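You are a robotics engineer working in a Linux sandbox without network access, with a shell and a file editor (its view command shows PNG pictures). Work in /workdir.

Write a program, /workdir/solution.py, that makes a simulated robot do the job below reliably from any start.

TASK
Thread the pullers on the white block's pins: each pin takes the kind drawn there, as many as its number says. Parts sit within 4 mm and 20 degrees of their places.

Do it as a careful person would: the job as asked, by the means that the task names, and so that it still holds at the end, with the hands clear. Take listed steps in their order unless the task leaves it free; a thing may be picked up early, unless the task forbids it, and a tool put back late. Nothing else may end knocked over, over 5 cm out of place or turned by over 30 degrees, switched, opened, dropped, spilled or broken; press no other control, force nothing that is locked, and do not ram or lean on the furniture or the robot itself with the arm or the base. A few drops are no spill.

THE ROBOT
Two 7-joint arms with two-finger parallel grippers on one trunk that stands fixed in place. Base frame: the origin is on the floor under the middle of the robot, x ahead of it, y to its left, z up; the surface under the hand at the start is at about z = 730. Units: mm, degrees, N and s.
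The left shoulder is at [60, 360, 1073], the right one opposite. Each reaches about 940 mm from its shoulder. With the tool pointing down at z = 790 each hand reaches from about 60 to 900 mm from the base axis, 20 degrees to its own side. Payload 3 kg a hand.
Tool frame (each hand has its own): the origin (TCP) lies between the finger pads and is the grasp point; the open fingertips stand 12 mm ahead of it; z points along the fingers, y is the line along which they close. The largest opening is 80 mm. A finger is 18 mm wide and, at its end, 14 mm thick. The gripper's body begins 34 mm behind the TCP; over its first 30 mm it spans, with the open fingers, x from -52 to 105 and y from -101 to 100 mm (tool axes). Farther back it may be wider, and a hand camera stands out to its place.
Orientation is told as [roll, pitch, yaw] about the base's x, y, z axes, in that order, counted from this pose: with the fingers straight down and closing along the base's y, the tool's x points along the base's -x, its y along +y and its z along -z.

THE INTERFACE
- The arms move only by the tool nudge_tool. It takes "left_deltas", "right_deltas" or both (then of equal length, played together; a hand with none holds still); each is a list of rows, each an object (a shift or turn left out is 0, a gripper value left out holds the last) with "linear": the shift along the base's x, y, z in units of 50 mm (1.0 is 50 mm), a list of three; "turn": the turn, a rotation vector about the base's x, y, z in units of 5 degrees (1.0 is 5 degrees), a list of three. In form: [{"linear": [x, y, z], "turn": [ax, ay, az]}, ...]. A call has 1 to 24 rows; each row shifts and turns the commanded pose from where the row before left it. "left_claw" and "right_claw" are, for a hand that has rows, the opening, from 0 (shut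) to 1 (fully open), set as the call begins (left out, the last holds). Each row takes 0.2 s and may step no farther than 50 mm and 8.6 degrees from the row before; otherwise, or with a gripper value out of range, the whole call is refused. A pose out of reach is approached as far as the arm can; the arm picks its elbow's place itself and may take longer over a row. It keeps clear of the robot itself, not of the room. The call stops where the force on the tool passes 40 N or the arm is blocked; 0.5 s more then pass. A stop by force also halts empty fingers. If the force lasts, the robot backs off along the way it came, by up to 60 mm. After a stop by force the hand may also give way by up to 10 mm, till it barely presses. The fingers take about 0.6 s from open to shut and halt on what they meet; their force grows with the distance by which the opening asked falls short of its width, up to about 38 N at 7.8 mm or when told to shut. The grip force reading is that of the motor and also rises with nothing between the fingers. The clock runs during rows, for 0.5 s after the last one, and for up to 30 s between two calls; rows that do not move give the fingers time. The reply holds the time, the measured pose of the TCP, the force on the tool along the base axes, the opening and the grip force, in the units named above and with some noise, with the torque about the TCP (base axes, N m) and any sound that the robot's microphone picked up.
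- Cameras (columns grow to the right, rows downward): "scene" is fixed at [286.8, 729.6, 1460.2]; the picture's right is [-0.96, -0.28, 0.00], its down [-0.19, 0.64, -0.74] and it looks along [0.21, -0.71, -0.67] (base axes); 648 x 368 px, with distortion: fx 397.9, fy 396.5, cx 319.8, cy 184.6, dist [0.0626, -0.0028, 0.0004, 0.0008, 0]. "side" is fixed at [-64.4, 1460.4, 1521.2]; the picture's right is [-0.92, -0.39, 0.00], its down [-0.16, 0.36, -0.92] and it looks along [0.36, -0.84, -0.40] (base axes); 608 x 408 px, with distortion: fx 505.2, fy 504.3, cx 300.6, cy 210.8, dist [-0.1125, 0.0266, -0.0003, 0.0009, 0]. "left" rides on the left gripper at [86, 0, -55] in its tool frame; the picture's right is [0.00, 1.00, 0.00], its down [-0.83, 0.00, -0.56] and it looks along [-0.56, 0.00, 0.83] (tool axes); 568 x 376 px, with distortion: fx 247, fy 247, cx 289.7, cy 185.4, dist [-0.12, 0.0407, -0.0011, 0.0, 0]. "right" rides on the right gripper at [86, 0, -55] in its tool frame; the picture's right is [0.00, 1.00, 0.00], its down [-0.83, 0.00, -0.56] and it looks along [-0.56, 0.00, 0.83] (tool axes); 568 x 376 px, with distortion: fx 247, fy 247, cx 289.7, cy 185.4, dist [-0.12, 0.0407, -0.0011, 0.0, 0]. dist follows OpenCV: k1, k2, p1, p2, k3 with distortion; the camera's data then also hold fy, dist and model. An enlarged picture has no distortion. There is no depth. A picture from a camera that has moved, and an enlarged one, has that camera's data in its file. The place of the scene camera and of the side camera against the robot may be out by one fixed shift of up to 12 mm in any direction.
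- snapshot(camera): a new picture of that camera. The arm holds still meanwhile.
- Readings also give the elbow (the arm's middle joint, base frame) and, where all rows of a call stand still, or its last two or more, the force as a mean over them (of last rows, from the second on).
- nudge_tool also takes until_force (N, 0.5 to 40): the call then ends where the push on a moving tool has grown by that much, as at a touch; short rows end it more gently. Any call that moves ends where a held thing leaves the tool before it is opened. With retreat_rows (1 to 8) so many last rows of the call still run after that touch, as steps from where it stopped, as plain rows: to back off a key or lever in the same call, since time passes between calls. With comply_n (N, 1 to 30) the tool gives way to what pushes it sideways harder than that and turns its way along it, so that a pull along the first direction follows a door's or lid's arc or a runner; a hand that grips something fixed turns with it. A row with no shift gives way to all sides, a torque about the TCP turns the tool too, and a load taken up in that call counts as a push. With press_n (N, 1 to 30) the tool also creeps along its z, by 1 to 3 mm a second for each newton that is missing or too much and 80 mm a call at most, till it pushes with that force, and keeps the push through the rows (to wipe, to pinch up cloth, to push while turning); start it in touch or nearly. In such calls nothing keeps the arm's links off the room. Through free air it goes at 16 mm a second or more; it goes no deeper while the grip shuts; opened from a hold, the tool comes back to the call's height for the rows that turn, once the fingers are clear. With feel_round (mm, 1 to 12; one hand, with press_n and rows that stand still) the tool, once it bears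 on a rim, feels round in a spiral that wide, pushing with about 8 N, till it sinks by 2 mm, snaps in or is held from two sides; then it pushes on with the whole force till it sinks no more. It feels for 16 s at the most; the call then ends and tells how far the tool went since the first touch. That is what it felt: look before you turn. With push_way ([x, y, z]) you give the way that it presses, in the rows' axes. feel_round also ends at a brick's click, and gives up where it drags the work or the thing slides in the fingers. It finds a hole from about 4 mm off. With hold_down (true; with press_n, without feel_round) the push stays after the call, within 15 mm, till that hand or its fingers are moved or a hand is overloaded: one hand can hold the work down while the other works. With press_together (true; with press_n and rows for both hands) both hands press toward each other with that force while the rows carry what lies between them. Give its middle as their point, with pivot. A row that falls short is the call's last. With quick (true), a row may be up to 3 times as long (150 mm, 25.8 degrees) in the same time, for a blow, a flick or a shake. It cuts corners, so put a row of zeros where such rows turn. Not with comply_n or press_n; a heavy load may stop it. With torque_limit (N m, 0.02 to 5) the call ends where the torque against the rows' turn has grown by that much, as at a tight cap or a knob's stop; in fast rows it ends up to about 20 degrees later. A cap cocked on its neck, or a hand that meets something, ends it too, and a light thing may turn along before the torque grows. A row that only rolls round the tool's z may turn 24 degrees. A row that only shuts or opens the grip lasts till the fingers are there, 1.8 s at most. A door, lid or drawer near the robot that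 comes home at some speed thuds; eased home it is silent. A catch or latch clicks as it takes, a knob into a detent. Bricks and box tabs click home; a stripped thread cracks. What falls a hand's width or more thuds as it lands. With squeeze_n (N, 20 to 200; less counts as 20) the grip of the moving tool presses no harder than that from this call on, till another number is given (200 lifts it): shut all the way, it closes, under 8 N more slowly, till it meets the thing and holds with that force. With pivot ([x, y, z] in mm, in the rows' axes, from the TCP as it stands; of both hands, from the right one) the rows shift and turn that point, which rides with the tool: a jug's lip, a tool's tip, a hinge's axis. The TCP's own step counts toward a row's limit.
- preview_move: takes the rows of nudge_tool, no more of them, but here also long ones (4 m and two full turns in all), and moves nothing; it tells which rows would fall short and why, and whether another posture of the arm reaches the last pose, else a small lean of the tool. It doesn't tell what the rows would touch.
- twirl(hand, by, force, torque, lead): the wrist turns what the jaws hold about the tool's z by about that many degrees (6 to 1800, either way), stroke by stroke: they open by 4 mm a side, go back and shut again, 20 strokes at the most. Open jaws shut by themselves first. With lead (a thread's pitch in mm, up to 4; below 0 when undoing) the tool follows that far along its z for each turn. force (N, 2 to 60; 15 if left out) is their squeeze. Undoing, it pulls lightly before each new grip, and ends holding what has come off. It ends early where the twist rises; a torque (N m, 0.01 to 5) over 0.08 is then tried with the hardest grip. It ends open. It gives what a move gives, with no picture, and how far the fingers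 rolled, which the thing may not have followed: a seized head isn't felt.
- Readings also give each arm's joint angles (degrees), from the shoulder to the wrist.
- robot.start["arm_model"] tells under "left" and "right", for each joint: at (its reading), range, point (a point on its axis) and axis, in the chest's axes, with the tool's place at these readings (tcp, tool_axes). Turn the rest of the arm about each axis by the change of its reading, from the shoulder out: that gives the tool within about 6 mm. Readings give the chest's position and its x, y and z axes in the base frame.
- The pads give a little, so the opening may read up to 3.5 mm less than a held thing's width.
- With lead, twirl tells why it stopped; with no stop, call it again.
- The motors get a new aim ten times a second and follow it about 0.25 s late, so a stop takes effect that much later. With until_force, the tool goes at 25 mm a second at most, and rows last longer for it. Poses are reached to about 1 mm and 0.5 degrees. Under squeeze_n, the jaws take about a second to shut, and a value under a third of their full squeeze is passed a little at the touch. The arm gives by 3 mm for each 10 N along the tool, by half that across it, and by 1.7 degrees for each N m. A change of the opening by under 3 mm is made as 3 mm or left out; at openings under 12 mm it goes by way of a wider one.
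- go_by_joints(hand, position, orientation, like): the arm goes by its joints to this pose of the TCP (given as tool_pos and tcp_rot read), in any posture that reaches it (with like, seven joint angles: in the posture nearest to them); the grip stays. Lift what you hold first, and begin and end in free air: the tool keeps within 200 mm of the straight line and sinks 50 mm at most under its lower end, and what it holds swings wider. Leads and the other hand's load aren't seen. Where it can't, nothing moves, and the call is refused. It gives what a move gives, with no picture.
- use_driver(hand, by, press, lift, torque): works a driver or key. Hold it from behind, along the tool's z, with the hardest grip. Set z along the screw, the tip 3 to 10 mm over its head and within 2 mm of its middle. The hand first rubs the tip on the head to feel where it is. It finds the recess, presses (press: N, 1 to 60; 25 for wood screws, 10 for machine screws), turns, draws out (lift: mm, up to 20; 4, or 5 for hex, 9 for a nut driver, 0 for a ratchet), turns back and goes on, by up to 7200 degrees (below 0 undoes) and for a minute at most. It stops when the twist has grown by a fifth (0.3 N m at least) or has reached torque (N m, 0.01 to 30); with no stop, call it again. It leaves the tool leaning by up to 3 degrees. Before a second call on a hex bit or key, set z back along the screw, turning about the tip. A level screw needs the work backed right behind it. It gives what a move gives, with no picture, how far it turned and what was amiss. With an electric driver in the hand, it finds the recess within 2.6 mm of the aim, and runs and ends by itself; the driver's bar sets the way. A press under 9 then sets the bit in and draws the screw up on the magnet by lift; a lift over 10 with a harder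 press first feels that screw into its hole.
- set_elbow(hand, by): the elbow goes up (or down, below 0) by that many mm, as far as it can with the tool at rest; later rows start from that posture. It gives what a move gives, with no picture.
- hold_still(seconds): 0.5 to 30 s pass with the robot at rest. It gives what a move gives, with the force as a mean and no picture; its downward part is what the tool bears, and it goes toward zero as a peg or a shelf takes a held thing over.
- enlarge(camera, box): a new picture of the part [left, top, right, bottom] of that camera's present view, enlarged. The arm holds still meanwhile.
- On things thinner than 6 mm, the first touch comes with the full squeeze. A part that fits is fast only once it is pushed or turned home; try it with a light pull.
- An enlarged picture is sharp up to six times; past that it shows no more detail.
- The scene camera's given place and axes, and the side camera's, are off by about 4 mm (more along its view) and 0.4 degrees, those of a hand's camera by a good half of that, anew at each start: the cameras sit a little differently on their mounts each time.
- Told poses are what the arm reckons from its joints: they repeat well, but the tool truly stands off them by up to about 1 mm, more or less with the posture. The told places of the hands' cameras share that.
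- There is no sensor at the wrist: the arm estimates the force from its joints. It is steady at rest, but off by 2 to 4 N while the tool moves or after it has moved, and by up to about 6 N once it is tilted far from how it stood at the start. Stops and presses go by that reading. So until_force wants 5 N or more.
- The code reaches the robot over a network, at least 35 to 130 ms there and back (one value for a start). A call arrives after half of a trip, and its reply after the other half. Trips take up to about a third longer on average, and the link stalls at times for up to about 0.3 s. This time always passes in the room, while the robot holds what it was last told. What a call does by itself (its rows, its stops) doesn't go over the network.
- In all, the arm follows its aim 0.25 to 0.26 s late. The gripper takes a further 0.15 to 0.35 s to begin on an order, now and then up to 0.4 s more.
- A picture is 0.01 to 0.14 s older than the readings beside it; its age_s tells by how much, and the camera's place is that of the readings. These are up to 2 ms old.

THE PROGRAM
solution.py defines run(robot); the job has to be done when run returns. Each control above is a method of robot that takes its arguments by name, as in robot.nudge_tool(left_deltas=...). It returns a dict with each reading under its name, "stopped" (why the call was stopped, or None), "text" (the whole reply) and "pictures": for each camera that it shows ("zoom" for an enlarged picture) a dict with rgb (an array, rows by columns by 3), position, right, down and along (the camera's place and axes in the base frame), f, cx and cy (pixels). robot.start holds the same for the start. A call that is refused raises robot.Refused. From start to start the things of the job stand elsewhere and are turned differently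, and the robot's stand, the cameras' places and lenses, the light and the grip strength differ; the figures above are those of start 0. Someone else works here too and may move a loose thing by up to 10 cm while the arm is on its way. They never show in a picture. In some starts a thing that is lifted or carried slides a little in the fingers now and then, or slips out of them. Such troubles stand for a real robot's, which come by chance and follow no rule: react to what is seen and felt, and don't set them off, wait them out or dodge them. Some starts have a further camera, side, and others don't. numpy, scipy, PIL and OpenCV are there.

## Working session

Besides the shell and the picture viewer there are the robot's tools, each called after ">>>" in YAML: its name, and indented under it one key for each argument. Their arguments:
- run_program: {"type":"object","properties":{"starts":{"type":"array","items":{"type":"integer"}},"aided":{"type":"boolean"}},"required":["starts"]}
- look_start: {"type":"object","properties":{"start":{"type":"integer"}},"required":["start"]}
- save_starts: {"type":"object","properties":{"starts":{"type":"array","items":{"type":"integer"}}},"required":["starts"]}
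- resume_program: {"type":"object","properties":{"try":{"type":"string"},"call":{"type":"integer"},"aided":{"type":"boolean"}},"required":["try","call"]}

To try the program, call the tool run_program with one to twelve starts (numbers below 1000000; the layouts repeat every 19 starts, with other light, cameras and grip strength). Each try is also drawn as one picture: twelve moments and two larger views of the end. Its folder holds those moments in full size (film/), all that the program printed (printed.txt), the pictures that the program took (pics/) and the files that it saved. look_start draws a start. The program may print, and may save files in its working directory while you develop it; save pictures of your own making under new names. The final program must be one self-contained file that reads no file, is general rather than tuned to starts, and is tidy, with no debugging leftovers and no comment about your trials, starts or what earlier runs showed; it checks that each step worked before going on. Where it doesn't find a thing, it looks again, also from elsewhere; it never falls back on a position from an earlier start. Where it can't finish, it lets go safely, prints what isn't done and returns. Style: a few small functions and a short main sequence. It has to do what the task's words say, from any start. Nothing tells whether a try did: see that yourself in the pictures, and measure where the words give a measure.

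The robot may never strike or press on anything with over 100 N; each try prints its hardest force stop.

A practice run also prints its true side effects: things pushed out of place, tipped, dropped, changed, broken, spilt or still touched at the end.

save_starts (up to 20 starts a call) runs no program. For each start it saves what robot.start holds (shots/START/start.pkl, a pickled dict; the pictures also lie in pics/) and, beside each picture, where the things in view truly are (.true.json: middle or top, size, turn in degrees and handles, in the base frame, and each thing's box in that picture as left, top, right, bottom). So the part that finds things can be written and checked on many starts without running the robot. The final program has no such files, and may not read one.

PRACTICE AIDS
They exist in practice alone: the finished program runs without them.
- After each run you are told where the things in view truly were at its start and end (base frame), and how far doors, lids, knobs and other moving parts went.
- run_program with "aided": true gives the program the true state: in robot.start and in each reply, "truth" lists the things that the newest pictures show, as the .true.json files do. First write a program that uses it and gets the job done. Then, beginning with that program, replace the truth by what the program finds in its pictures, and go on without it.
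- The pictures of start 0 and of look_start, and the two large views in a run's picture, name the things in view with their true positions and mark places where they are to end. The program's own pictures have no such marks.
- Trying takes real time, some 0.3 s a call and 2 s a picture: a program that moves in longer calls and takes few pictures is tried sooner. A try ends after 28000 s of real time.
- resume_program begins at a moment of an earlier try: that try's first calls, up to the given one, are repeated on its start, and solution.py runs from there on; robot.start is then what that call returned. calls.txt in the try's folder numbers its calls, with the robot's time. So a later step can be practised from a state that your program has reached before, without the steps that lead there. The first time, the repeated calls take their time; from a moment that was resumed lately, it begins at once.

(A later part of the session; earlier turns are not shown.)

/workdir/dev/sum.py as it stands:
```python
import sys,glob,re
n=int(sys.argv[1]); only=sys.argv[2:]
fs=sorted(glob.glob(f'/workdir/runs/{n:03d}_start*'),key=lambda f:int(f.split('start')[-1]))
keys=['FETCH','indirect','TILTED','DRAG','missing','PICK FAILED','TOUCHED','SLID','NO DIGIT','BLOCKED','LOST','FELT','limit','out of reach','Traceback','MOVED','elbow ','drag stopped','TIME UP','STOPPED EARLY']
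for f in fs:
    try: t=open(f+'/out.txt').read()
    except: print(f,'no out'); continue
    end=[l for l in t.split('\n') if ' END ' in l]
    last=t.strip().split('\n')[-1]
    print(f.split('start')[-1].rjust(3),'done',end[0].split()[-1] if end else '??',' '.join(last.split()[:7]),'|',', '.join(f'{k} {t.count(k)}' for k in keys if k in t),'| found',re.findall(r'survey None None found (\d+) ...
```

>>> run_program:
  starts: [15,27,34,119,120,121,122,123,124,125,126,127]
  aided: true

```text
start 15: the program ran to its end; ended at 1519 s after 978 calls; force stops 0; side effects: none; picture: runs/018_start15/film.png
truly, at the start (base frame, mm): ribbed bag puller middle [880.0, 367.0, 732.0], turned -114.0 degrees; ribbed bag puller middle [542.0, 150.0, 741.0], turned 32.0 degrees; ribbed bag puller middle [555.0, -56.0, 741.0], turned 47.0 degrees; ribbed bag puller middle [527.0, 252.0, 745.0], turned -139.0 degrees; ribbed bag puller middle [482.0, -130.0, 739.0], turned 114.0 degrees; ribbed bag puller middle [857.0, -344.0, 732.0], turned -129.0 degrees; ribbed bag puller middle [828.0, 111.0, 740.0], turned -51.0 degrees; ribbed bag puller middle [788.0, -362.0, 745.0], turned 179.0 degrees; teardrop bag puller middle [584.0, 384.0, 745.0], turned 49.0 degrees; teardrop bag puller middle [571.0, -199.0, 745.0], turned -97.0 degrees; teardrop bag puller middle [856.0, -202.0, 732.0], turned -169.0 degrees; teardrop bag puller middle [539.0, 72.0, 741.0], turned -55.0 degrees; teardrop bag puller middle [478.0, 404.0, 732.0], turned 99.0 degrees; teardrop bag puller middle [646.0, 296.0, 745.0], turned -167.0 degrees; long bag puller middle [777.0, -229.0, 745.0], turned 82.0 degrees; long bag puller middle [582.0, -321.0, 745.0], turned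 84.0 degrees
truly, at the end (base frame, mm): ribbed bag puller middle [633.0, 119.0, 796.0], turned -90.0 degrees; ribbed bag puller middle [633.0, 119.0, 786.0], turned -91.0 degrees; ribbed bag puller middle [632.0, 27.0, 786.0], turned -90.0 degrees; ribbed bag puller middle [633.0, 120.0, 791.0], turned -90.0 degrees; ribbed bag puller middle [632.0, -64.0, 796.0], turned -90.0 degrees; ribbed bag puller middle [633.0, -65.0, 791.0], turned -89.0 degrees; ribbed bag puller middle [630.0, 27.0, 791.0], turned -96.0 degrees; ribbed bag puller middle [633.0, -65.0, 786.0], turned -89.0 degrees; teardrop bag puller middle [690.0, 121.0, 786.0], turned -89.0 degrees; teardrop bag puller middle [691.0, -64.0, 791.0], turned -90.0 degrees; teardrop bag puller middle [691.0, -63.0, 796.0], turned -89.0 degrees; teardrop bag puller middle [691.0, -64.0, 786.0], turned -91.0 degrees; teardrop bag puller middle [689.0, 27.0, 786.0], turned -90.0 degrees; teardrop bag puller middle [689.0, 119.0, 791.0], turned -93.0 degrees; long bag puller middle [748.0, 113.0, 786.0], turned -90.0 degrees; long bag puller middle [748.0, -71.0, 786.0], turned -90.0 degrees

start 27: the program ran to its end; ended at 1285 s after 898 calls; force stops 0; side effects: none; picture: runs/018_start27/film.png
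truly, at the start (base frame, mm): ribbed bag puller middle [753.0, 19.0, 732.0], turned 83.0 degrees; ribbed bag puller middle [457.0, 32.0, 741.0], turned -178.0 degrees; ribbed bag puller middle [493.0, -467.0, 737.0], turned 77.0 degrees; ribbed bag puller middle [427.0, 172.0, 745.0], turned 164.0 degrees; ribbed bag puller middle [685.0, -424.0, 745.0], turned 9.0 degrees; ribbed bag puller middle [741.0, -312.0, 732.0], turned -109.0 degrees; ribbed bag puller middle [690.0, 294.0, 745.0], turned -172.0 degrees; ribbed bag puller middle [638.0, -377.0, 745.0], turned 0.0 degrees; teardrop bag puller middle [534.0, 229.0, 745.0], turned -55.0 degrees; teardrop bag puller middle [541.0, -419.0, 745.0], turned 174.0 degrees; teardrop bag puller middle [727.0, -163.0, 738.0], turned -96.0 degrees; teardrop bag puller middle [548.0, 326.0, 745.0], turned -137.0 degrees; teardrop bag puller middle [428.0, 122.0, 741.0], turned 74.0 degrees; teardrop bag puller middle [398.0, 36.0, 741.0], turned -93.0 degrees; long bag puller middle [677.0, -279.0, 745.0], turned 82.0 degrees; long bag puller middle [482.0, -371.0, 745.0], turned 84.0 degrees
truly, at the end (base frame, mm): ribbed bag puller middle [533.0, 69.0, 796.0], turned -91.0 degrees; ribbed bag puller middle [533.0, 70.0, 786.0], turned -90.0 degrees; ribbed bag puller middle [532.0, -22.0, 786.0], turned -90.0 degrees; ribbed bag puller middle [532.0, 69.0, 791.0], turned -92.0 degrees; ribbed bag puller middle [533.0, -115.0, 791.0], turned -86.0 degrees; ribbed bag puller middle [532.0, -115.0, 796.0], turned -90.0 degrees; ribbed bag puller middle [533.0, -22.0, 791.0], turned -90.0 degrees; ribbed bag puller middle [533.0, -116.0, 786.0], turned -90.0 degrees; teardrop bag puller middle [590.0, 70.0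, 791.0], turned -90.0 degrees; teardrop bag puller middle [591.0, -113.0, 796.0], turned -90.0 degrees; teardrop bag puller middle [590.0, -114.0, 791.0], turned -91.0 degrees; teardrop bag puller middle [590.0, 71.0, 786.0], turned -89.0 degrees; teardrop bag puller middle [590.0, -23.0, 786.0], turned -91.0 degrees; teardrop bag puller middle [591.0, -115.0, 786.0], turned -90.0 degrees; long bag puller middle [648.0, -29.0, 786.0], turned -90.0 degrees; long bag puller middle [648.0, -122.0, 786.0], turned -90.0 degrees

start 34: the program ran to its end; ended at 1281 s after 857 calls; force stops 1, the hardest at 40 N; side effects: none; picture: runs/018_start34/film.png
truly, at the start (base frame, mm): ribbed bag puller middle [880.0, 367.0, 732.0], turned -114.0 degrees; ribbed bag puller middle [542.0, 150.0, 741.0], turned 32.0 degrees; ribbed bag puller middle [555.0, -56.0, 741.0], turned 47.0 degrees; ribbed bag puller middle [527.0, 252.0, 745.0], turned -139.0 degrees; ribbed bag puller middle [482.0, -130.0, 739.0], turned 114.0 degrees; ribbed bag puller middle [857.0, -344.0, 732.0], turned -129.0 degrees; ribbed bag puller middle [828.0, 111.0, 740.0], turned -51.0 degrees; ribbed bag puller middle [788.0, -362.0, 745.0], turned 179.0 degrees; teardrop bag puller middle [584.0, 384.0, 745.0], turned 49.0 degrees; teardrop bag puller middle [571.0, -199.0, 745.0], turned -97.0 degrees; teardrop bag puller middle [856.0, -202.0, 732.0], turned -169.0 degrees; teardrop bag puller middle [539.0, 72.0, 741.0], turned -55.0 degrees; teardrop bag puller middle [478.0, 404.0, 732.0], turned 99.0 degrees; teardrop bag puller middle [646.0, 296.0, 745.0], turned -167.0 degrees; long bag puller middle [777.0, -229.0, 745.0], turned 82.0 degrees; long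 bag puller middle [582.0, -321.0, 745.0], turned 84.0 degrees
truly, at the end (base frame, mm): ribbed bag puller middle [633.0, 27.0, 791.0], turned -90.0 degrees; ribbed bag puller middle [633.0, 119.0, 786.0], turned -90.0 degrees; ribbed bag puller middle [633.0, 28.0, 786.0], turned -90.0 degrees; ribbed bag puller middle [633.0, 119.0, 791.0], turned -90.0 degrees; ribbed bag puller middle [633.0, -66.0, 796.0], turned -90.0 degrees; ribbed bag puller middle [632.0, -65.0, 791.0], turned -90.0 degrees; ribbed bag puller middle [633.0, 120.0, 796.0], turned -90.0 degrees; ribbed bag puller middle [632.0, -65.0, 786.0], turned -90.0 degrees; teardrop bag puller middle [690.0, 119.0, 786.0], turned -89.0 degrees; teardrop bag puller middle [691.0, -65.0, 791.0], turned -89.0 degrees; teardrop bag puller middle [691.0, -65.0, 796.0], turned -90.0 degrees; teardrop bag puller middle [691.0, -65.0, 786.0], turned -89.0 degrees; teardrop bag puller middle [690.0, 27.0, 786.0], turned -89.0 degrees; teardrop bag puller middle [691.0, 119.0, 791.0], turned -89.0 degrees; long bag puller middle [748.0, 113.0, 786.0], turned -90.0 degrees; long bag puller middle [749.0, -71.0, 786.0], turned -90.0 degrees

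start 119: the program ran to its end; ended at 1051 s after 717 calls; force stops 0; side effects: none; picture: runs/018_start119/film.png
truly, at the start (base frame, mm): ribbed bag puller middle [648.0, 228.0, 745.0], turned 69.0 degrees; ribbed bag puller middle [601.0, 141.0, 741.0], turned -1.0 degrees; ribbed bag puller middle [508.0, 277.0, 745.0], turned -163.0 degrees; ribbed bag puller middle [557.0, -387.0, 745.0], turned -84.0 degrees; ribbed bag puller middle [741.0, -324.0, 737.0], turned 11.0 degrees; ribbed bag puller middle [691.0, 310.0, 745.0], turned -137.0 degrees; ribbed bag puller middle [734.0, -149.0, 738.0], turned -1.0 degrees; teardrop bag puller middle [426.0, 258.0, 745.0], turned -128.0 degrees; teardrop bag puller middle [430.0, -286.0, 745.0], turned -115.0 degrees; teardrop bag puller middle [628.0, -371.0, 745.0], turned -97.0 degrees; teardrop bag puller middle [409.0, -6.0, 741.0], turned -131.0 degrees; teardrop bag puller middle [527.0, 222.0, 745.0], turned -49.0 degrees; teardrop bag puller middle [394.0, 66.0, 741.0], turned -83.0 degrees; long bag puller middle [677.0, -279.0, 745.0], turned 82.0 degrees; long bag puller middle [482.0, -371.0, 745.0], turned 84.0 degrees; long bag puller middle [433.0, 321.0, 745.0], turned 90.0 degrees
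truly, at the end (base frame, mm): ribbed bag puller middle [531.0, 69.0, 786.0], turned -91.0 degrees; ribbed bag puller middle [531.0, 70.0, 791.0], turned -90.0 degrees; ribbed bag puller middle [533.0, -22.0, 786.0], turned -90.0 degrees; ribbed bag puller middle [531.0, 69.0, 796.0], turned -93.0 degrees; ribbed bag puller middle [532.0, -115.0, 786.0], turned -90.0 degrees; ribbed bag puller middle [532.0, -115.0, 791.0], turned -90.0 degrees; ribbed bag puller middle [533.0, -23.0, 791.0], turned -90.0 degrees; ribbed bag puller middle [531.0, -115.0, 796.0], turned -90.0 degrees; teardrop bag puller middle [591.0, 70.0, 786.0], turned -91.0 degrees; teardrop bag puller middle [590.0, -114.0, 791.0], turned -89.0 degrees; teardrop bag puller middle [591.0, -115.0, 796.0], turned -90.0 degrees; teardrop bag puller middle [590.0, -114.0, 786.0], turned -89.0 degrees; teardrop bag puller middle [590.0, 70.0, 791.0], turned -92.0 degrees; teardrop bag puller middle [590.0, -23.0, 786.0], turned -91.0 degrees; long bag puller middle [649.0, -30.0, 786.0], turned -89.0 degrees; long bag puller middle [648.0, -122.0, 786.0], turned -90.0 degrees

start 120: the program ran to its end; ended at 1216 s after 836 calls; force stops 0; side effects: none; picture: runs/018_start120/film.png
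truly, at the start (base frame, mm): ribbed bag puller middle [733.0, 346.0, 738.0], turned 67.0 degrees; ribbed bag puller middle [450.0, 107.0, 741.0], turned 136.0 degrees; ribbed bag puller middle [439.0, -364.0, 745.0], turned -47.0 degrees; ribbed bag puller middle [437.0, 194.0, 741.0], turned 17.0 degrees; ribbed bag puller middle [532.0, -357.0, 745.0], turned 64.0 degrees; ribbed bag puller middle [736.0, -170.0, 732.0], turned 104.0 degrees; ribbed bag puller middle [671.0, 328.0, 745.0], turned -65.0 degrees; ribbed bag puller middle [628.0, -229.0, 745.0], turned -87.0 degrees; teardrop bag puller middle [515.0, 300.0, 745.0], turned -177.0 degrees; teardrop bag puller middle [380.0, -244.0, 738.0], turned 98.0 degrees; teardrop bag puller middle [626.0, -300.0, 745.0], turned -33.0 degrees; teardrop bag puller middle [511.0, 232.0, 745.0], turned 67.0 degrees; teardrop bag puller middle [606.0, 465.0, 738.0], turned 72.0 degrees; teardrop bag puller middle [585.0, 290.0, 745.0], turned 9.0 degrees; long bag puller middle [677.0, -229.0, 745.0], turned 82.0 degrees; long bag puller middle [482.0, -321.0, 745.0], turned 84.0 degrees
truly, at the end (base frame, mm): ribbed bag puller middle [533.0, 119.0, 791.0], turned -90.0 degrees; ribbed bag puller middle [532.0, 26.0, 791.0], turned -91.0 degrees; ribbed bag puller middle [533.0, -66.0, 791.0], turned -90.0 degrees; ribbed bag puller middle [533.0, 120.0, 786.0], turned -90.0 degrees; ribbed bag puller middle [532.0, -64.0, 786.0], turned -90.0 degrees; ribbed bag puller middle [533.0, 28.0, 786.0], turned -90.0 degrees; ribbed bag puller middle [533.0, 119.0, 796.0], turned -91.0 degrees; ribbed bag puller middle [532.0, -65.0, 796.0], turned -90.0 degrees; teardrop bag puller middle [592.0, 120.0, 791.0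], turned -90.0 degrees; teardrop bag puller middle [591.0, -64.0, 791.0], turned -91.0 degrees; teardrop bag puller middle [590.0, -65.0, 796.0], turned -91.0 degrees; teardrop bag puller middle [590.0, -65.0, 786.0], turned -92.0 degrees; teardrop bag puller middle [591.0, 120.0, 786.0], turned -88.0 degrees; teardrop bag puller middle [591.0, 28.0, 786.0], turned -89.0 degrees; long bag puller middle [649.0, 21.0, 786.0], turned -89.0 degrees; long bag puller middle [650.0, -72.0, 786.0], turned -90.0 degrees

start 121: the program ran to its end; ended at 1245 s after 859 calls; force stops 0; side effects: none; picture: runs/018_start121/film.png
truly, at the start (base frame, mm): ribbed bag puller middle [629.0, 117.0, 745.0], turned -142.0 degrees; ribbed bag puller middle [433.0, -20.0, 741.0], turned -84.0 degrees; ribbed bag puller middle [652.0, -564.0, 738.0], turned -65.0 degrees; ribbed bag puller middle [484.0, 277.0, 745.0], turned -167.0 degrees; ribbed bag puller middle [451.0, -286.0, 741.0], turned -97.0 degrees; ribbed bag puller middle [607.0, -504.0, 745.0], turned 55.0 degrees; ribbed bag puller middle [671.0, 183.0, 745.0], turned 135.0 degrees; ribbed bag puller middle [628.0, -379.0, 745.0], turned -87.0 degrees; teardrop bag puller middle [467.0, -152.0, 741.0], turned -101.0 degrees; teardrop bag puller middle [422.0, -89.0, 741.0], turned 47.0 degrees; teardrop bag puller middle [754.0, -420.0, 732.0], turned -88.0 degrees; teardrop bag puller middle [570.0, 78.0, 745.0], turned 15.0 degrees; teardrop bag puller middle [586.0, 315.0, 737.0], turned -62.0 degrees; teardrop bag puller middle [402.0, -175.0, 741.0], turned -135.0 degrees; long bag puller middle [677.0, -379.0, 745.0], turned 82.0 degrees; long bag puller middle [482.0, -471.0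, 745.0], turned 84.0 degrees
truly, at the end (base frame, mm): ribbed bag puller middle [533.0, -31.0, 786.0], turned -90.0 degrees; ribbed bag puller middle [533.0, -31.0, 791.0], turned -90.0 degrees; ribbed bag puller middle [532.0, -214.0, 791.0], turned -90.0 degrees; ribbed bag puller middle [533.0, -124.0, 791.0], turned -89.0 degrees; ribbed bag puller middle [532.0, -123.0, 786.0], turned -89.0 degrees; ribbed bag puller middle [533.0, -215.0, 786.0], turned -90.0 degrees; ribbed bag puller middle [533.0, -31.0, 796.0], turned -90.0 degrees; ribbed bag puller middle [532.0, -216.0, 796.0], turned -90.0 degrees; teardrop bag puller middle [591.0, -215.0, 796.0], turned -91.0 degrees; teardrop bag puller middle [591.0, -215.0, 786.0], turned -91.0 degrees; teardrop bag puller middle [591.0, -123.0, 786.0], turned -89.0 degrees; teardrop bag puller middle [591.0, -31.0, 791.0], turned -90.0 degrees; teardrop bag puller middle [590.0, -31.0, 786.0], turned -90.0 degrees; teardrop bag puller middle [591.0, -215.0, 791.0], turned -91.0 degrees; long bag puller middle [649.0, -130.0, 786.0], turned -90.0 degrees; long bag puller middle [648.0, -222.0, 786.0], turned -90.0 degrees
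A move was cut short: a place is out of the right hand's reach
A move was cut short: a place is out of the right hand's reach
A move was cut short: a place is out of the right hand's reach
A move was cut short: a place is out of the right hand's reach

start 122: the program ran to its end; ended at 1621 s after 1080 calls; force stops 0; side effects: none; picture: runs/018_start122/film.png
truly, at the start (base frame, mm): ribbed bag puller middle [753.0, 19.0, 732.0], turned 83.0 degrees; ribbed bag puller middle [457.0, 32.0, 741.0], turned -178.0 degrees; ribbed bag puller middle [493.0, -467.0, 737.0], turned 77.0 degrees; ribbed bag puller middle [427.0, 172.0, 745.0], turned 164.0 degrees; ribbed bag puller middle [685.0, -424.0, 745.0], turned 9.0 degrees; ribbed bag puller middle [741.0, -313.0, 732.0], turned -109.0 degrees; ribbed bag puller middle [690.0, 294.0, 745.0], turned -172.0 degrees; ribbed bag puller middle [638.0, -377.0, 745.0], turned 0.0 degrees; teardrop bag puller middle [534.0, 229.0, 745.0], turned -55.0 degrees; teardrop bag puller middle [541.0, -420.0, 745.0], turned 174.0 degrees; teardrop bag puller middle [726.0, -164.0, 738.0], turned -96.0 degrees; teardrop bag puller middle [548.0, 326.0, 745.0], turned -137.0 degrees; teardrop bag puller middle [428.0, 122.0, 741.0], turned 74.0 degrees; teardrop bag puller middle [398.0, 36.0, 741.0], turned -94.0 degrees; long bag puller middle [677.0, -279.0, 745.0], turned 82.0 degrees; long bag puller middle [482.0, -371.0, 745.0], turned 84.0 degrees
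truly, at the end (base frame, mm): ribbed bag puller middle [531.0, 69.0, 796.0], turned -90.0 degrees; ribbed bag puller middle [532.0, 69.0, 786.0], turned -90.0 degrees; ribbed bag puller middle [533.0, -22.0, 786.0], turned -89.0 degrees; ribbed bag puller middle [532.0, 70.0, 791.0], turned -90.0 degrees; ribbed bag puller middle [532.0, -115.0, 791.0], turned -91.0 degrees; ribbed bag puller middle [532.0, -115.0, 796.0], turned -91.0 degrees; ribbed bag puller middle [531.0, -24.0, 791.0], turned -91.0 degrees; ribbed bag puller middle [533.0, -115.0, 786.0], turned -89.0 degrees; teardrop bag puller middle [590.0, 68.0, 791.0], turned -90.0 degrees; teardrop bag puller middle [591.0, -114.0, 796.0], turned -89.0 degrees; teardrop bag puller middle [591.0, -114.0, 791.0], turned -89.0 degrees; teardrop bag puller middle [590.0, 69.0, 786.0], turned -89.0 degrees; teardrop bag puller middle [590.0, -23.0, 786.0], turned -90.0 degrees; teardrop bag puller middle [590.0, -115.0, 786.0], turned -89.0 degrees; long bag puller middle [648.0, -30.0, 786.0], turned -89.0 degrees; long bag puller middle [648.0, -121.0, 786.0], turned -90.0 degrees

start 123: the program ran to its end; ended at 1204 s after 816 calls; force stops 0; side effects: none; picture: runs/018_start123/film.png
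truly, at the start (base frame, mm): ribbed bag puller middle [791.0, 96.0, 745.0], turned 153.0 degrees; ribbed bag puller middle [523.0, 156.0, 745.0], turned 116.0 degrees; ribbed bag puller middle [524.0, -443.0, 745.0], turned -132.0 degrees; ribbed bag puller middle [554.0, 312.0, 738.0], turned 139.0 degrees; ribbed bag puller middle [519.0, -385.0, 745.0], turned 116.0 degrees; ribbed bag puller middle [729.0, -462.0, 745.0], turned -53.0 degrees; ribbed bag puller middle [789.0, 150.0, 745.0], turned -157.0 degrees; ribbed bag puller middle [840.0, -335.0, 732.0], turned -120.0 degrees; teardrop bag puller middle [502.0, -57.0, 741.0], turned -121.0 degrees; teardrop bag puller middle [584.0, -400.0, 745.0], turned 84.0 degrees; teardrop bag puller middle [849.0, -456.0, 732.0], turned -15.0 degrees; teardrop bag puller middle [472.0, 261.0, 732.0], turned -78.0 degrees; teardrop bag puller middle [475.0, -140.0, 738.0], turned 39.0 degrees; teardrop bag puller middle [515.0, 18.0, 741.0], turned 164.0 degrees; long bag puller middle [777.0, -379.0, 745.0], turned 82.0 degrees; long bag puller middle [582.0, -471.0, 745.0], turned 84.0 degrees
truly, at the end (base frame, mm): ribbed bag puller middle [632.0, -31.0, 786.0], turned -90.0 degrees; ribbed bag puller middle [631.0, -122.0, 791.0], turned -91.0 degrees; ribbed bag puller middle [632.0, -215.0, 791.0], turned -90.0 degrees; ribbed bag puller middle [633.0, -30.0, 796.0], turned -90.0 degrees; ribbed bag puller middle [632.0, -215.0, 796.0], turned -90.0 degrees; ribbed bag puller middle [632.0, -215.0, 786.0], turned -90.0 degrees; ribbed bag puller middle [633.0, -30.0, 791.0], turned -90.0 degrees; ribbed bag puller middle [633.0, -124.0, 786.0], turned -90.0 degrees; teardrop bag puller middle [691.0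, -213.0, 791.0], turned -90.0 degrees; teardrop bag puller middle [690.0, -215.0, 796.0], turned -91.0 degrees; teardrop bag puller middle [691.0, -123.0, 786.0], turned -89.0 degrees; teardrop bag puller middle [690.0, -31.0, 786.0], turned -91.0 degrees; teardrop bag puller middle [690.0, -31.0, 791.0], turned -90.0 degrees; teardrop bag puller middle [692.0, -214.0, 786.0], turned -89.0 degrees; long bag puller middle [749.0, -130.0, 786.0], turned -90.0 degrees; long bag puller middle [747.0, -222.0, 786.0], turned -90.0 degrees

start 124: the program ran to its end; ended at 1315 s after 882 calls; force stops 0; side effects: none; picture: runs/018_start124/film.png
truly, at the start (base frame, mm): ribbed bag puller middle [740.0, 138.0, 745.0], turned 104.0 degrees; ribbed bag puller middle [548.0, 154.0, 745.0], turned -131.0 degrees; ribbed bag puller middle [426.0, -369.0, 732.0], turned -91.0 degrees; ribbed bag puller middle [597.0, 315.0, 745.0], turned -162.0 degrees; ribbed bag puller middle [520.0, -297.0, 745.0], turned -98.0 degrees; ribbed bag puller middle [715.0, -414.0, 745.0], turned -97.0 degrees; ribbed bag puller middle [790.0, 183.0, 737.0], turned -10.0 degrees; ribbed bag puller middle [785.0, -62.0, 738.0], turned -133.0 degrees; teardrop bag puller middle [501.0, -11.0, 741.0], turned -146.0 degrees; teardrop bag puller middle [477.0, -201.0, 741.0], turned -3.0 degrees; teardrop bag puller middle [777.0, -176.0, 740.0], turned 56.0 degrees; teardrop bag puller middle [607.0, 235.0, 745.0], turned 165.0 degrees; teardrop bag puller middle [500.0, -122.0, 741.0], turned -148.0 degrees; teardrop bag puller middle [421.0, -13.0, 732.0], turned -68.0 degrees; long bag puller middle [727.0, -329.0, 745.0], turned 82.0 degrees; long bag puller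 middle [532.0, -421.0, 745.0], turned 84.0 degrees
truly, at the end (base frame, mm): ribbed bag puller middle [582.0, 20.0, 786.0], turned -90.0 degrees; ribbed bag puller middle [582.0, 20.0, 791.0], turned -90.0 degrees; ribbed bag puller middle [582.0, -165.0, 791.0], turned -91.0 degrees; ribbed bag puller middle [582.0, -72.0, 791.0], turned -90.0 degrees; ribbed bag puller middle [582.0, -165.0, 796.0], turned -90.0 degrees; ribbed bag puller middle [581.0, -166.0, 786.0], turned -90.0 degrees; ribbed bag puller middle [582.0, 20.0, 796.0], turned -90.0 degrees; ribbed bag puller middle [582.0, -73.0, 786.0], turned -90.0 degrees; teardrop bag puller middle [641.0, -72.0, 786.0], turned -89.0 degrees; teardrop bag puller middle [640.0, -164.0, 786.0], turned -92.0 degrees; teardrop bag puller middle [639.0, -163.0, 796.0], turned -94.0 degrees; teardrop bag puller middle [641.0, 19.0, 786.0], turned -89.0 degrees; teardrop bag puller middle [638.0, -164.0, 791.0], turned -93.0 degrees; teardrop bag puller middle [640.0, 20.0, 791.0], turned -89.0 degrees; long bag puller middle [699.0, -79.0, 791.0], turned -90.0 degrees; long bag puller middle [699.0, -171.0, 786.0], turned -89.0 degrees

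start 125: the program ran to its end; ended at 1156 s after 789 calls; force stops 2, the hardest at 40 N; side effects: none; picture: runs/018_start125/film.png
truly, at the start (base frame, mm): ribbed bag puller middle [843.0, 178.0, 732.0], turned -157.0 degrees; ribbed bag puller middle [626.0, 127.0, 745.0], turned 14.0 degrees; ribbed bag puller middle [619.0, -454.0, 745.0], turned -18.0 degrees; ribbed bag puller middle [577.0, 290.0, 745.0], turned 110.0 degrees; ribbed bag puller middle [762.0, -515.0, 732.0], turned 27.0 degrees; ribbed bag puller middle [832.0, -315.0, 732.0], turned 80.0 degrees; ribbed bag puller middle [762.0, 299.0, 745.0], turned -168.0 degrees; ribbed bag puller middle [711.0, -364.0, 745.0], turned -16.0 degrees; teardrop bag puller middle [497.0, -99.0, 741.0], turned -164.0 degrees; teardrop bag puller middle [487.0, -422.0, 745.0], turned 90.0 degrees; teardrop bag puller middle [833.0, -193.0, 732.0], turned 151.0 degrees; teardrop bag puller middle [543.0, 355.0, 739.0], turned 7.0 degrees; teardrop bag puller middle [626.0, 248.0, 745.0], turned 77.0 degrees; teardrop bag puller middle [512.0, 64.0, 741.0], turned 11.0 degrees; long bag puller middle [757.0, -329.0, 745.0], turned 82.0 degrees; long bag puller middle [562.0, -421.0, 745.0], turned 84.0 degrees
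truly, at the end (base frame, mm): ribbed bag puller middle [611.0, 19.0, 791.0], turned -90.0 degrees; ribbed bag puller middle [611.0, 19.0, 786.0], turned -89.0 degrees; ribbed bag puller middle [613.0, -166.0, 786.0], turned -89.0 degrees; ribbed bag puller middle [611.0, 18.0, 796.0], turned -90.0 degrees; ribbed bag puller middle [614.0, -165.0, 791.0], turned -89.0 degrees; ribbed bag puller middle [613.0, -72.0, 786.0], turned -90.0 degrees; ribbed bag puller middle [612.0, -74.0, 791.0], turned -90.0 degrees; ribbed bag puller middle [613.0, -165.0, 796.0], turned -90.0 degrees; teardrop bag puller middle [670.0, -164.0, 786.0], turned -90.0 degrees; teardrop bag puller middle [670.0, -166.0, 796.0], turned -90.0 degrees; teardrop bag puller middle [670.0, -165.0, 791.0], turned -90.0 degrees; teardrop bag puller middle [670.0, 19.0, 791.0], turned -92.0 degrees; teardrop bag puller middle [670.0, 18.0, 786.0], turned -90.0 degrees; teardrop bag puller middle [670.0, -73.0, 786.0], turned -90.0 degrees; long bag puller middle [729.0, -80.0, 791.0], turned -89.0 degrees; long bag puller middle [728.0, -172.0, 786.0], turned -90.0 degrees

start 126: the program ran to its end; ended at 2400 s after 1629 calls; force stops 0; side effects: none; picture: runs/018_start126/film.png
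truly, at the start (base frame, mm): ribbed bag puller middle [770.0, -22.0, 741.0], turned -63.0 degrees; ribbed bag puller middle [580.0, 298.0, 745.0], turned -70.0 degrees; ribbed bag puller middle [535.0, -242.0, 745.0], turned -146.0 degrees; ribbed bag puller middle [581.0, 176.0, 745.0], turned 158.0 degrees; ribbed bag puller middle [635.0, -424.0, 745.0], turned 19.0 degrees; ribbed bag puller middle [804.0, -266.0, 732.0], turned 93.0 degrees; ribbed bag puller middle [842.0, 227.0, 732.0], turned -106.0 degrees; ribbed bag puller middle [658.0, -333.0, 745.0], turned 169.0 degrees; teardrop bag puller middle [430.0, 50.0, 739.0], turned -176.0 degrees; teardrop bag puller middle [506.0, -83.0, 741.0], turned -112.0 degrees; teardrop bag puller middle [730.0, -360.0, 745.0], turned 23.0 degrees; teardrop bag puller middle [503.0, 185.0, 745.0], turned -34.0 degrees; teardrop bag puller middle [611.0, 350.0, 745.0], turned -174.0 degrees; teardrop bag puller middle [467.0, 110.0, 741.0], turned 153.0 degrees; long bag puller middle [727.0, -279.0, 745.0], turned 82.0 degrees; long bag puller middle [532.0, -371.0, 745.0], turned 84.0 degrees
truly, at the end (base frame, mm): ribbed bag puller middle [582.0, -23.0, 791.0], turned -90.0 degrees; ribbed bag puller middle [582.0, 69.0, 796.0], turned -90.0 degrees; ribbed bag puller middle [582.0, -23.0, 786.0], turned -90.0 degrees; ribbed bag puller middle [582.0, 69.0, 786.0], turned -90.0 degrees; ribbed bag puller middle [583.0, -115.0, 786.0], turned -90.0 degrees; ribbed bag puller middle [583.0, -114.0, 796.0], turned -90.0 degrees; ribbed bag puller middle [582.0, 69.0, 791.0], turned -90.0 degrees; ribbed bag puller middle [582.0, -115.0, 791.0], turned -90.0 degrees; teardrop bag puller middle [640.0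, -24.0, 786.0], turned -89.0 degrees; teardrop bag puller middle [640.0, -115.0, 791.0], turned -90.0 degrees; teardrop bag puller middle [639.0, -113.0, 796.0], turned -94.0 degrees; teardrop bag puller middle [641.0, 69.0, 791.0], turned -91.0 degrees; teardrop bag puller middle [641.0, 69.0, 786.0], turned -91.0 degrees; teardrop bag puller middle [640.0, -113.0, 786.0], turned -89.0 degrees; long bag puller middle [700.0, -29.0, 786.0], turned -87.0 degrees; long bag puller middle [698.0, -121.0, 786.0], turned -90.0 degrees

start 127: the program ran to its end; ended at 1051 s after 721 calls; force stops 0; side effects: none; picture: runs/018_start127/film.png
truly, at the start (base frame, mm): ribbed bag puller middle [786.0, 297.0, 732.0], turned 179.0 degrees; ribbed bag puller middle [450.0, 270.0, 745.0], turned 126.0 degrees; ribbed bag puller middle [580.0, -304.0, 745.0], turned -101.0 degrees; ribbed bag puller middle [524.0, 233.0, 745.0], turned 19.0 degrees; ribbed bag puller middle [529.0, -309.0, 745.0], turned 172.0 degrees; ribbed bag puller middle [749.0, -262.0, 732.0], turned -96.0 degrees; ribbed bag puller middle [733.0, 406.0, 732.0], turned -94.0 degrees; ribbed bag puller middle [710.0, 100.0, 741.0], turned -99.0 degrees; teardrop bag puller middle [416.0, 32.0, 741.0], turned -142.0 degrees; teardrop bag puller middle [445.0, -67.0, 741.0], turned -56.0 degrees; teardrop bag puller middle [628.0, -321.0, 745.0], turned -97.0 degrees; teardrop bag puller middle [516.0, 303.0, 745.0], turned 30.0 degrees; teardrop bag puller middle [519.0, 355.0, 745.0], turned 86.0 degrees; teardrop bag puller middle [401.0, 148.0, 741.0], turned 42.0 degrees; long bag puller middle [677.0, -229.0, 745.0], turned 82.0 degrees; long bag puller middle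 [482.0, -321.0, 745.0], turned 84.0 degrees
truly, at the end (base frame, mm): ribbed bag puller middle [532.0, 120.0, 791.0], turned -91.0 degrees; ribbed bag puller middle [532.0, 28.0, 791.0], turned -90.0 degrees; ribbed bag puller middle [533.0, -66.0, 791.0], turned -89.0 degrees; ribbed bag puller middle [533.0, 28.0, 786.0], turned -90.0 degrees; ribbed bag puller middle [533.0, -65.0, 786.0], turned -89.0 degrees; ribbed bag puller middle [533.0, -64.0, 796.0], turned -89.0 degrees; ribbed bag puller middle [532.0, 119.0, 796.0], turned -90.0 degrees; ribbed bag puller middle [532.0, 120.0, 786.0], turned -93.0 degrees; teardrop bag puller middle [590.0, -63.0, 786.0], turned -89.0 degrees; teardrop bag puller middle [591.0, -63.0, 791.0], turned -90.0 degrees; teardrop bag puller middle [591.0, -65.0, 796.0], turned -90.0 degrees; teardrop bag puller middle [591.0, 120.0, 791.0], turned -90.0 degrees; teardrop bag puller middle [590.0, 120.0, 786.0], turned -91.0 degrees; teardrop bag puller middle [590.0, 29.0, 786.0], turned -90.0 degrees; long bag puller middle [649.0, 21.0, 786.0], turned -90.0 degrees; long bag puller middle [648.0, -70.0, 786.0], turned -91.0 degrees
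```

```bash
cd /workdir; python3 dev/sum.py 18 | sed 's/out of reach [0-9]*, elbow  [0-9]*//'; grep -v "elbow\|   found\|pin " runs/018_start126/out.txt | grep -v "digit\|   over\|threading\|hover\| held " | cut -c1-170 | awk '$1>640' | head -130
```

```text
 15 done 20 978 1519.4 cpu 62.46 elbows -424.90 458.10 | FETCH 37, indirect 12, TILTED 2, DRAG 3, missing 1, PICK FAILED 1, SLID 1,  | found ['20', '4']
 27 done 20 898 1285.2 cpu 55.59 elbows -452.00 404.00 | FETCH 36, indirect 13, TILTED 4, DRAG 3, PICK FAILED 2,  | found ['20']
 34 done 20 857 1281.2 cpu 47.82 elbows -410.80 418.00 | FETCH 34, indirect 11, TILTED 2, DRAG 2, missing 1, limit 1,  | found ['20']
119 done 20 717 1050.9 cpu 39.76 elbows -459.10 408.80 | FETCH 26, indirect 6, TILTED 2, PICK FAILED 1, TOUCHED 1,  | found ['20']
120 done 20 836 1215.9 cpu 47.57 elbows -417.20 434.90 | FETCH 31, indirect 11, TILTED 5, PICK FAILED 1,  | found ['20']
121 done 20 859 1245.3 cpu 50.87 elbows -478.90 375.20 | FETCH 37, indirect 16, TILTED 7, missing 1, BLOCKED 4,  | found ['21']
122 done 20 1080 1621.2 cpu 73.77 elbows -460.00 421.90 | FETCH 47, indirect 14, TILTED 5, DRAG 4, missing 11, PICK FAILED 3,  | found ['19', '2']
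123 done 20 816 1203.7 cpu 49.96 elbows -467.00 401.80 | FETCH 32, indirect 9, TILTED 3, DRAG 4,  | found ['20']
124 done 20 882 1314.6 cpu 48.81 elbows -454.00 393.90 | FETCH 34, indirect 11, TILTED 3, DRAG 1, SLID 2,  | found ['20']
125 done 20 789 1156.4 cpu 42.15 elbows -469.10 380.20 | FETCH 29, indirect 9, TILTED 1, limit 2,  | found ['20']
126 done ?? 1630 2400.1 cpu 82.44 elbows -432.00 415.20 | FETCH 61, indirect 11, TILTED 3, NO DIGIT 66, out of reach 108, MOVED 1, elbow  216, TIME UP 1 | found ['20']
127 done 20 721 1050.8 cpu 39.06 elbows -419.10 408.90 | FETCH 25, indirect 5,  | found ['20']
 643  955.0   #98 above long [530.0 -389.4 743.0 84.4 0.0 0.0] score 0.76 ground 0.00
 643  955.0    grasp right [529.7 -392.3 755.0 264.4 0.0 0.0] 13.96 21.96 13.05 direct
 653  972.5    shut 13.10 13.96 21.90 [0.6 0.3 0.5 -0.2 -0.1 -0.4]
 666  993.9   #102 seated long [698.5 -98.6 784.0 -91.2 0.0 0.0] score 0.65 off [-0.0 0.4 -1.4]
 666  993.9 FETCH long [726.6 -277.0 745.6] try 1 right
 669  996.9   #103 above long [724.5 -297.0 743.0 81.7 0.0 0.0] score 0.73 ground 0.00
 669  996.9    grasp right [724.1 -300.0 755.0 261.7 0.0 0.0] 13.96 21.96 13.11 direct
 679 1014.1    shut 12.90 13.96 21.80 [-0.1 -0.2 1.6 0.0 0.1 0.0]
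 692 1035.5   #107 seated long [699.1 -6.5 784.0 -87.6 0.0 0.0] score 0.68 off [0.4 0.5 2.1]
 692 1035.5 FETCH long [580.9 -276.9 743.9] try 1 right
 695 1038.8   #108 above long [584.3 -256.8 743.0 260.1 0.0 0.0] score 0.79 ground 0.00
 695 1038.8    grasp right [584.8 -253.8 755.0 80.1 0.0 0.0] 13.96 21.96 11.43 direct
 703 1049.3    shut 13.10 13.96 22.20 [0.8 0.2 1.2 0.1 0.0 0.3]
 707 1054.1    NO DIGIT
 712 1060.1   #111 follow None [640.1 -23.5 0.0 0.0 0.0 0.0] score 0.66 by [-0.2 -25.7 -0.0]
 712 1060.1    MOVED
 716 1066.4    NO DIGIT
 716 1066.4    set down [556.9 216.1 756.2 119.9 0.0 0.3] [557.9 212.8 743.0 -60.0 0.0 0.0]
 721 1076.8 FETCH long [473.6 -190.5 739.5] try 1 right
 724 1080.5   #113 above long [494.0 -168.1 739.0 169.5 0.0 0.0] score 0.66 ground 0.00
 724 1080.5    grasp right [497.0 -168.6 751.0 349.5 0.0 0.0] 13.96 21.96 12.44 direct
 731 1094.6    shut 13.10 13.96 21.90 [-0.1 -0.6 0.3 -0.2 0.0 -0.1]
 736 1101.1    NO DIGIT
 741 1107.2   #116 follow None [640.2 -23.2 0.0 -0.0 0.0 0.0] score 0.69 by [0.0 0.3 -0.0]
 745 1113.8    NO DIGIT
 745 1113.8    set down [707.2 -278.9 755.3 59.8 -0.0 -0.1] [705.1 -281.1 743.0 -120.0 0.0 0.0]
 750 1124.0 FETCH long [694.9 -298.9 745.5] try 2 right
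 753 1126.6   #118 above long [706.2 -281.5 743.0 240.2 0.0 0.0] score 0.74 ground 0.00
 753 1126.6    grasp right [707.7 -278.9 755.0 60.2 0.0 0.0] 13.96 21.96 11.41 direct
 761 1137.8    shut 13.10 13.96 22.00 [-0.0 -0.0 0.2 -0.2 -0.5 0.1]
 765 1142.3    NO DIGIT
 770 1148.3   #121 follow None [639.8 -23.5 0.0 -0.1 0.0 0.0] score 0.65 by [-0.3 0.1 -0.1]
 774 1154.9    NO DIGIT
 774 1154.9    set down [706.6 -278.5 755.2 59.5 -0.5 0.1] [705.1 -281.1 743.0 -120.0 0.0 0.0]
 779 1165.2 FETCH long [694.9 -298.9 745.5] try 3 right
 782 1167.8   #123 above long [705.4 -281.3 743.0 239.6 0.0 0.0] score 0.72 ground 0.00
 782 1167.8    grasp right [706.9 -278.7 755.0 59.6 0.0 0.0] 13.96 21.96 11.41 direct
 788 1177.4    shut 13.10 13.96 22.40 [0.7 0.1 0.3 0.0 -0.3 -0.1]
 792 1182.1    NO DIGIT
 797 1187.9   #126 follow None [640.1 -23.4 0.0 0.0 0.0 0.0] score 0.71 by [0.0 0.2 -0.0]
 801 1194.8    NO DIGIT
 801 1194.8    set down [707.3 -278.4 755.3 59.8 -0.3 -0.1] [705.1 -281.1 743.0 -120.0 0.0 0.0]
 806 1205.8 FETCH long [694.9 -298.9 745.5] try 4 right
 809 1208.3   #128 above long [705.5 -281.7 743.0 238.5 0.0 0.0] score 0.74 ground 0.00
 809 1208.3    grasp right [707.1 -279.1 755.0 58.5 0.0 0.0] 13.96 21.96 11.39 direct
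 817 1219.6    shut 13.10 13.96 22.10 [-0.0 -0.5 0.9 0.0 0.3 0.3]
 821 1224.2    NO DIGIT
 826 1230.4   #131 follow None [639.4 -23.4 0.0 0.0 0.0 0.0] score 0.66 by [-0.8 0.2 -0.0]
 830 1236.7    NO DIGIT
 830 1236.7    set down [706.6 -279.1 755.9 59.6 0.3 0.3] [705.1 -281.1 743.0 -120.0 0.0 0.0]
 835 1246.7 FETCH long [694.9 -298.9 745.5] try 5 right
 838 1249.2   #133 above long [704.9 -282.5 743.0 239.8 0.0 0.0] score 0.74 ground 0.00
 838 1249.2    grasp right [706.4 -279.9 755.0 59.8 0.0 0.0] 13.96 21.96 11.40 direct
 844 1259.2    shut 13.10 13.96 22.30 [-0.2 -0.1 0.2 -0.0 -0.1 0.3]
 848 1263.9    NO DIGIT
 853 1270.0   #136 follow None [639.9 -23.4 0.0 0.0 0.0 0.0] score 0.64 by [-0.3 0.1 -0.0]
 857 1277.4    NO DIGIT
 857 1277.4    set down [706.4 -278.6 755.2 59.6 -0.1 0.3] [705.1 -281.1 743.0 -120.0 0.0 0.0]
 862 1287.4 FETCH long [770.9 149.7 734.5] try 1 left
 866 1295.9   #138 above long [792.5 156.7 730.0 200.8 0.0 0.0] score 0.62 ground 31.00
 869 1299.5   #139 inspect long [791.4 156.6 740.6 200.5 0.5 -1.5] score 0.59 floor 730.00 flat 0.54 off 4.36 chose TILTED
 869 1299.5    grasp left [792.3 156.9 751.0 -159.5 0.0 0.0] 13.96 21.96 38.39 indirect
 878 1314.6    shut 13.10 13.96 21.90 [-0.2 -0.3 0.8 -0.3 0.1 -0.1]
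 879 1316.0    set down [711.8 207.0 754.2 -150.1 -0.4 1.4] [711.1 206.7 743.0 -150.0 0.0 0.0]
 885 1326.2 FETCH long [693.4 196.4 745.5] try 2 left
 888 1328.7   #141 above long [710.4 204.7 743.0 208.5 0.0 0.0] score 0.74 ground 0.00
 888 1328.7    grasp left [713.1 206.1 755.0 -151.5 0.0 0.0] 13.96 21.96 9.43 direct
 895 1339.1    shut 13.10 13.96 22.10 [0.0 0.6 1.0 0.1 -0.4 -0.1]
 899 1344.3    NO DIGIT
 903 1349.5   #144 follow None [640.4 -24.5 0.0 0.2 0.0 0.0] score 0.64 by [0.3 -0.9 0.2]
 906 1354.7    NO DIGIT
 906 1354.7    set down [657.0 218.4 756.0 -90.1 -0.4 -0.1] [657.4 215.2 743.0 -90.0 0.0 0.0]
 911 1364.3 FETCH long [568.2 195.1 745.5] try 2 left
 915 1367.9   #146 above long [561.0 210.1 743.0 298.3 0.0 0.0] score 0.61 ground 0.00
 915 1367.9    grasp left [559.6 212.7 755.0 -61.7 0.0 0.0] 13.96 21.96 9.71 direct
 921 1378.5    shut 13.10 13.96 21.70 [-0.0 0.0 0.7 0.1 0.0 0.1]
 925 1382.9    NO DIGIT
 929 1388.0   #149 follow None [640.2 -24.3 0.0 0.2 0.0 0.0] score 0.68 by [0.1 -0.8 0.2]
 932 1393.4    NO DIGIT
 932 1393.4    set down [592.4 218.2 755.7 -90.0 0.0 0.1] [592.4 215.1 743.0 -90.0 0.0 0.0]
 937 1403.4 FETCH long [592.4 194.6 745.5] try 3 left
 940 1405.8   #151 above long [593.5 215.3 743.0 268.0 0.0 0.0] score 0.71 ground 10.00
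 942 1407.8   #152 inspect long [593.6 214.9 741.6 268.0 0.8 1.2] score 0.67 floor 743.00 flat 0.67 off 0.23 chose flat
 942 1407.8    grasp left [593.6 218.3 755.0 -92.0 0.0 0.0] 13.96 21.96 9.41 direct
 948 1417.2    shut 13.10 13.96 21.60 [0.4 0.2 1.3 0.4 0.0 0.2]
 952 1421.7    NO DIGIT
 956 1426.5   #155 follow None [640.4 -24.7 0.0 0.1 0.0 0.0] score 0.66 by [0.3 -1.2 0.1]
 959 1432.0    NO DIGIT
 959 1432.0    set down [592.8 244.4 756.3 -89.9 0.0 0.2] [592.4 241.1 743.0 -90.0 0.0 0.0]
 964 1441.5 FETCH long [657.4 194.7 745.5] try 3 left
 968 1445.1   #157 above long [657.7 214.5 743.0 269.3 0.0 0.0] score 0.74 ground 0.00
 968 1445.1    grasp left [657.7 217.5 755.0 -90.7 0.0 0.0] 13.96 21.96 9.41 direct
 974 1454.5    shut 13.10 13.96 21.80 [-0.5 -0.6 1.0 0.1 -0.2 -0.2]
 978 1458.6    NO DIGIT
 982 1463.5   #160 follow None [640.0 -24.4 0.0 0.2 0.0 0.0] score 0.69 by [-0.2 -0.9 0.1]
 985 1468.9    NO DIGIT
 985 1468.9    set down [682.9 230.6 756.0 -90.4 -0.2 -0.2] [683.4 228.2 743.0 -90.0 0.0 0.0]
 990 1478.3 FETCH long [683.4 207.7 745.5] try 4 left
 994 1481.9   #162 above long [683.7 228.1 743.0 268.9 0.0 0.0] score 0.76 ground 0.00
 994 1481.9    grasp left [683.7 231.1 755.0 -91.1 0.0 0.0] 13.96 21.96 9.40 direct
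1001 1492.6    shut 13.10 13.96 22.20 [-1.0 0.7 1.0 -0.3 0.0 0.3]
1005 1496.8    NO DIGIT
1009 1501.7   #165 follow None [640.2 -24.7 0.0 -0.0 0.0 0.0] score 0.67 by [0.0 -1.2 -0.0]
1012 1506.8    NO DIGIT
1012 1506.8    set down [672.2 228.6 756.0 -60.6 0.0 0.3] [674.9 225.9 743.0 -60.0 0.0 0.0]
1018 1517.4 FETCH long [685.2 208.1 745.5] try 5 left
1022 1521.2   #167 above long [675.2 225.6 743.0 300.2 0.0 0.0] score 0.67 ground 0.00
1022 1521.2    grasp left [673.7 228.2 755.0 -59.8 0.0 0.0] 13.96 21.96 9.43 direct
1030 1532.5    shut 13.10 13.96 21.80 [0.3 -0.2 0.4 0.2 -0.2 0.1]
1034 1536.8    NO DIGIT
1038 1541.7   #170 follow None [639.7 -24.6 0.0 0.2 0.0 0.0] score 0.65 by [-0.4 -1.1 0.2]
1041 1547.2    NO DIGIT
1041 1547.2    set down [683.5 230.8 755.4 -89.9 -0.2 0.1] [683.4 228.2 743.0 -90.0 0.0 0.0]
1046 1557.0 FETCH long [592.4 220.6 745.5] try 4 left
1049 1559.5   #172 above long [594.6 241.3 743.0 265.9 0.0 0.0] score 0.72 ground 0.00
1049 1559.5    grasp left [594.8 244.3 755.0 -94.1 0.0 0.0] 13.96 21.96 9.42 direct
1055 1569.0    shut 13.10 13.96 21.90 [0.2 -0.0 0.8 0.2 0.0 -0.2]
1059 1573.1    NO DIGIT
1063 1578.0   #175 follow None [640.4 -24.6 0.0 0.2 0.0 0.0] score 0.66 by [0.2 -1.0 0.1]
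1066 1583.1    NO DIGIT
1066 1583.1    set down [618.6 244.1 755.8 -90.2 0.0 -0.2] [618.4 241.1 743.0 -90.0 0.0 0.0]
1071 1593.1 FETCH long [618.4 220.6 745.5] try 5 left
1074 1595.8   #177 above long [618.3 240.2 743.0 254.1 0.0 0.0] score 0.72 ground 0.00
1074 1595.8    grasp left [619.1 243.1 755.0 -105.9 0.0 0.0] 13.96 21.96 9.54 direct
1080 1605.2    shut 13.10 13.96 21.30 [0.2 -0.1 0.8 0.2 -0.1 0.0]
1084 1609.3    NO DIGIT
1088 1614.4   #180 follow None [640.3 -24.6 0.0 0.2 0.0 0.0] score 0.69 by [0.1 -1.1 0.2]
1092 1620.5    NO DIGIT
1092 1620.5    set down [618.6 244.1 755.8 -90.3 -0.1 0.0] [618.4 241.1 743.0 -90.0 0.0 0.0]
1097 1630.1 FETCH long [483.2 296.1 746.8] try 1 left
```

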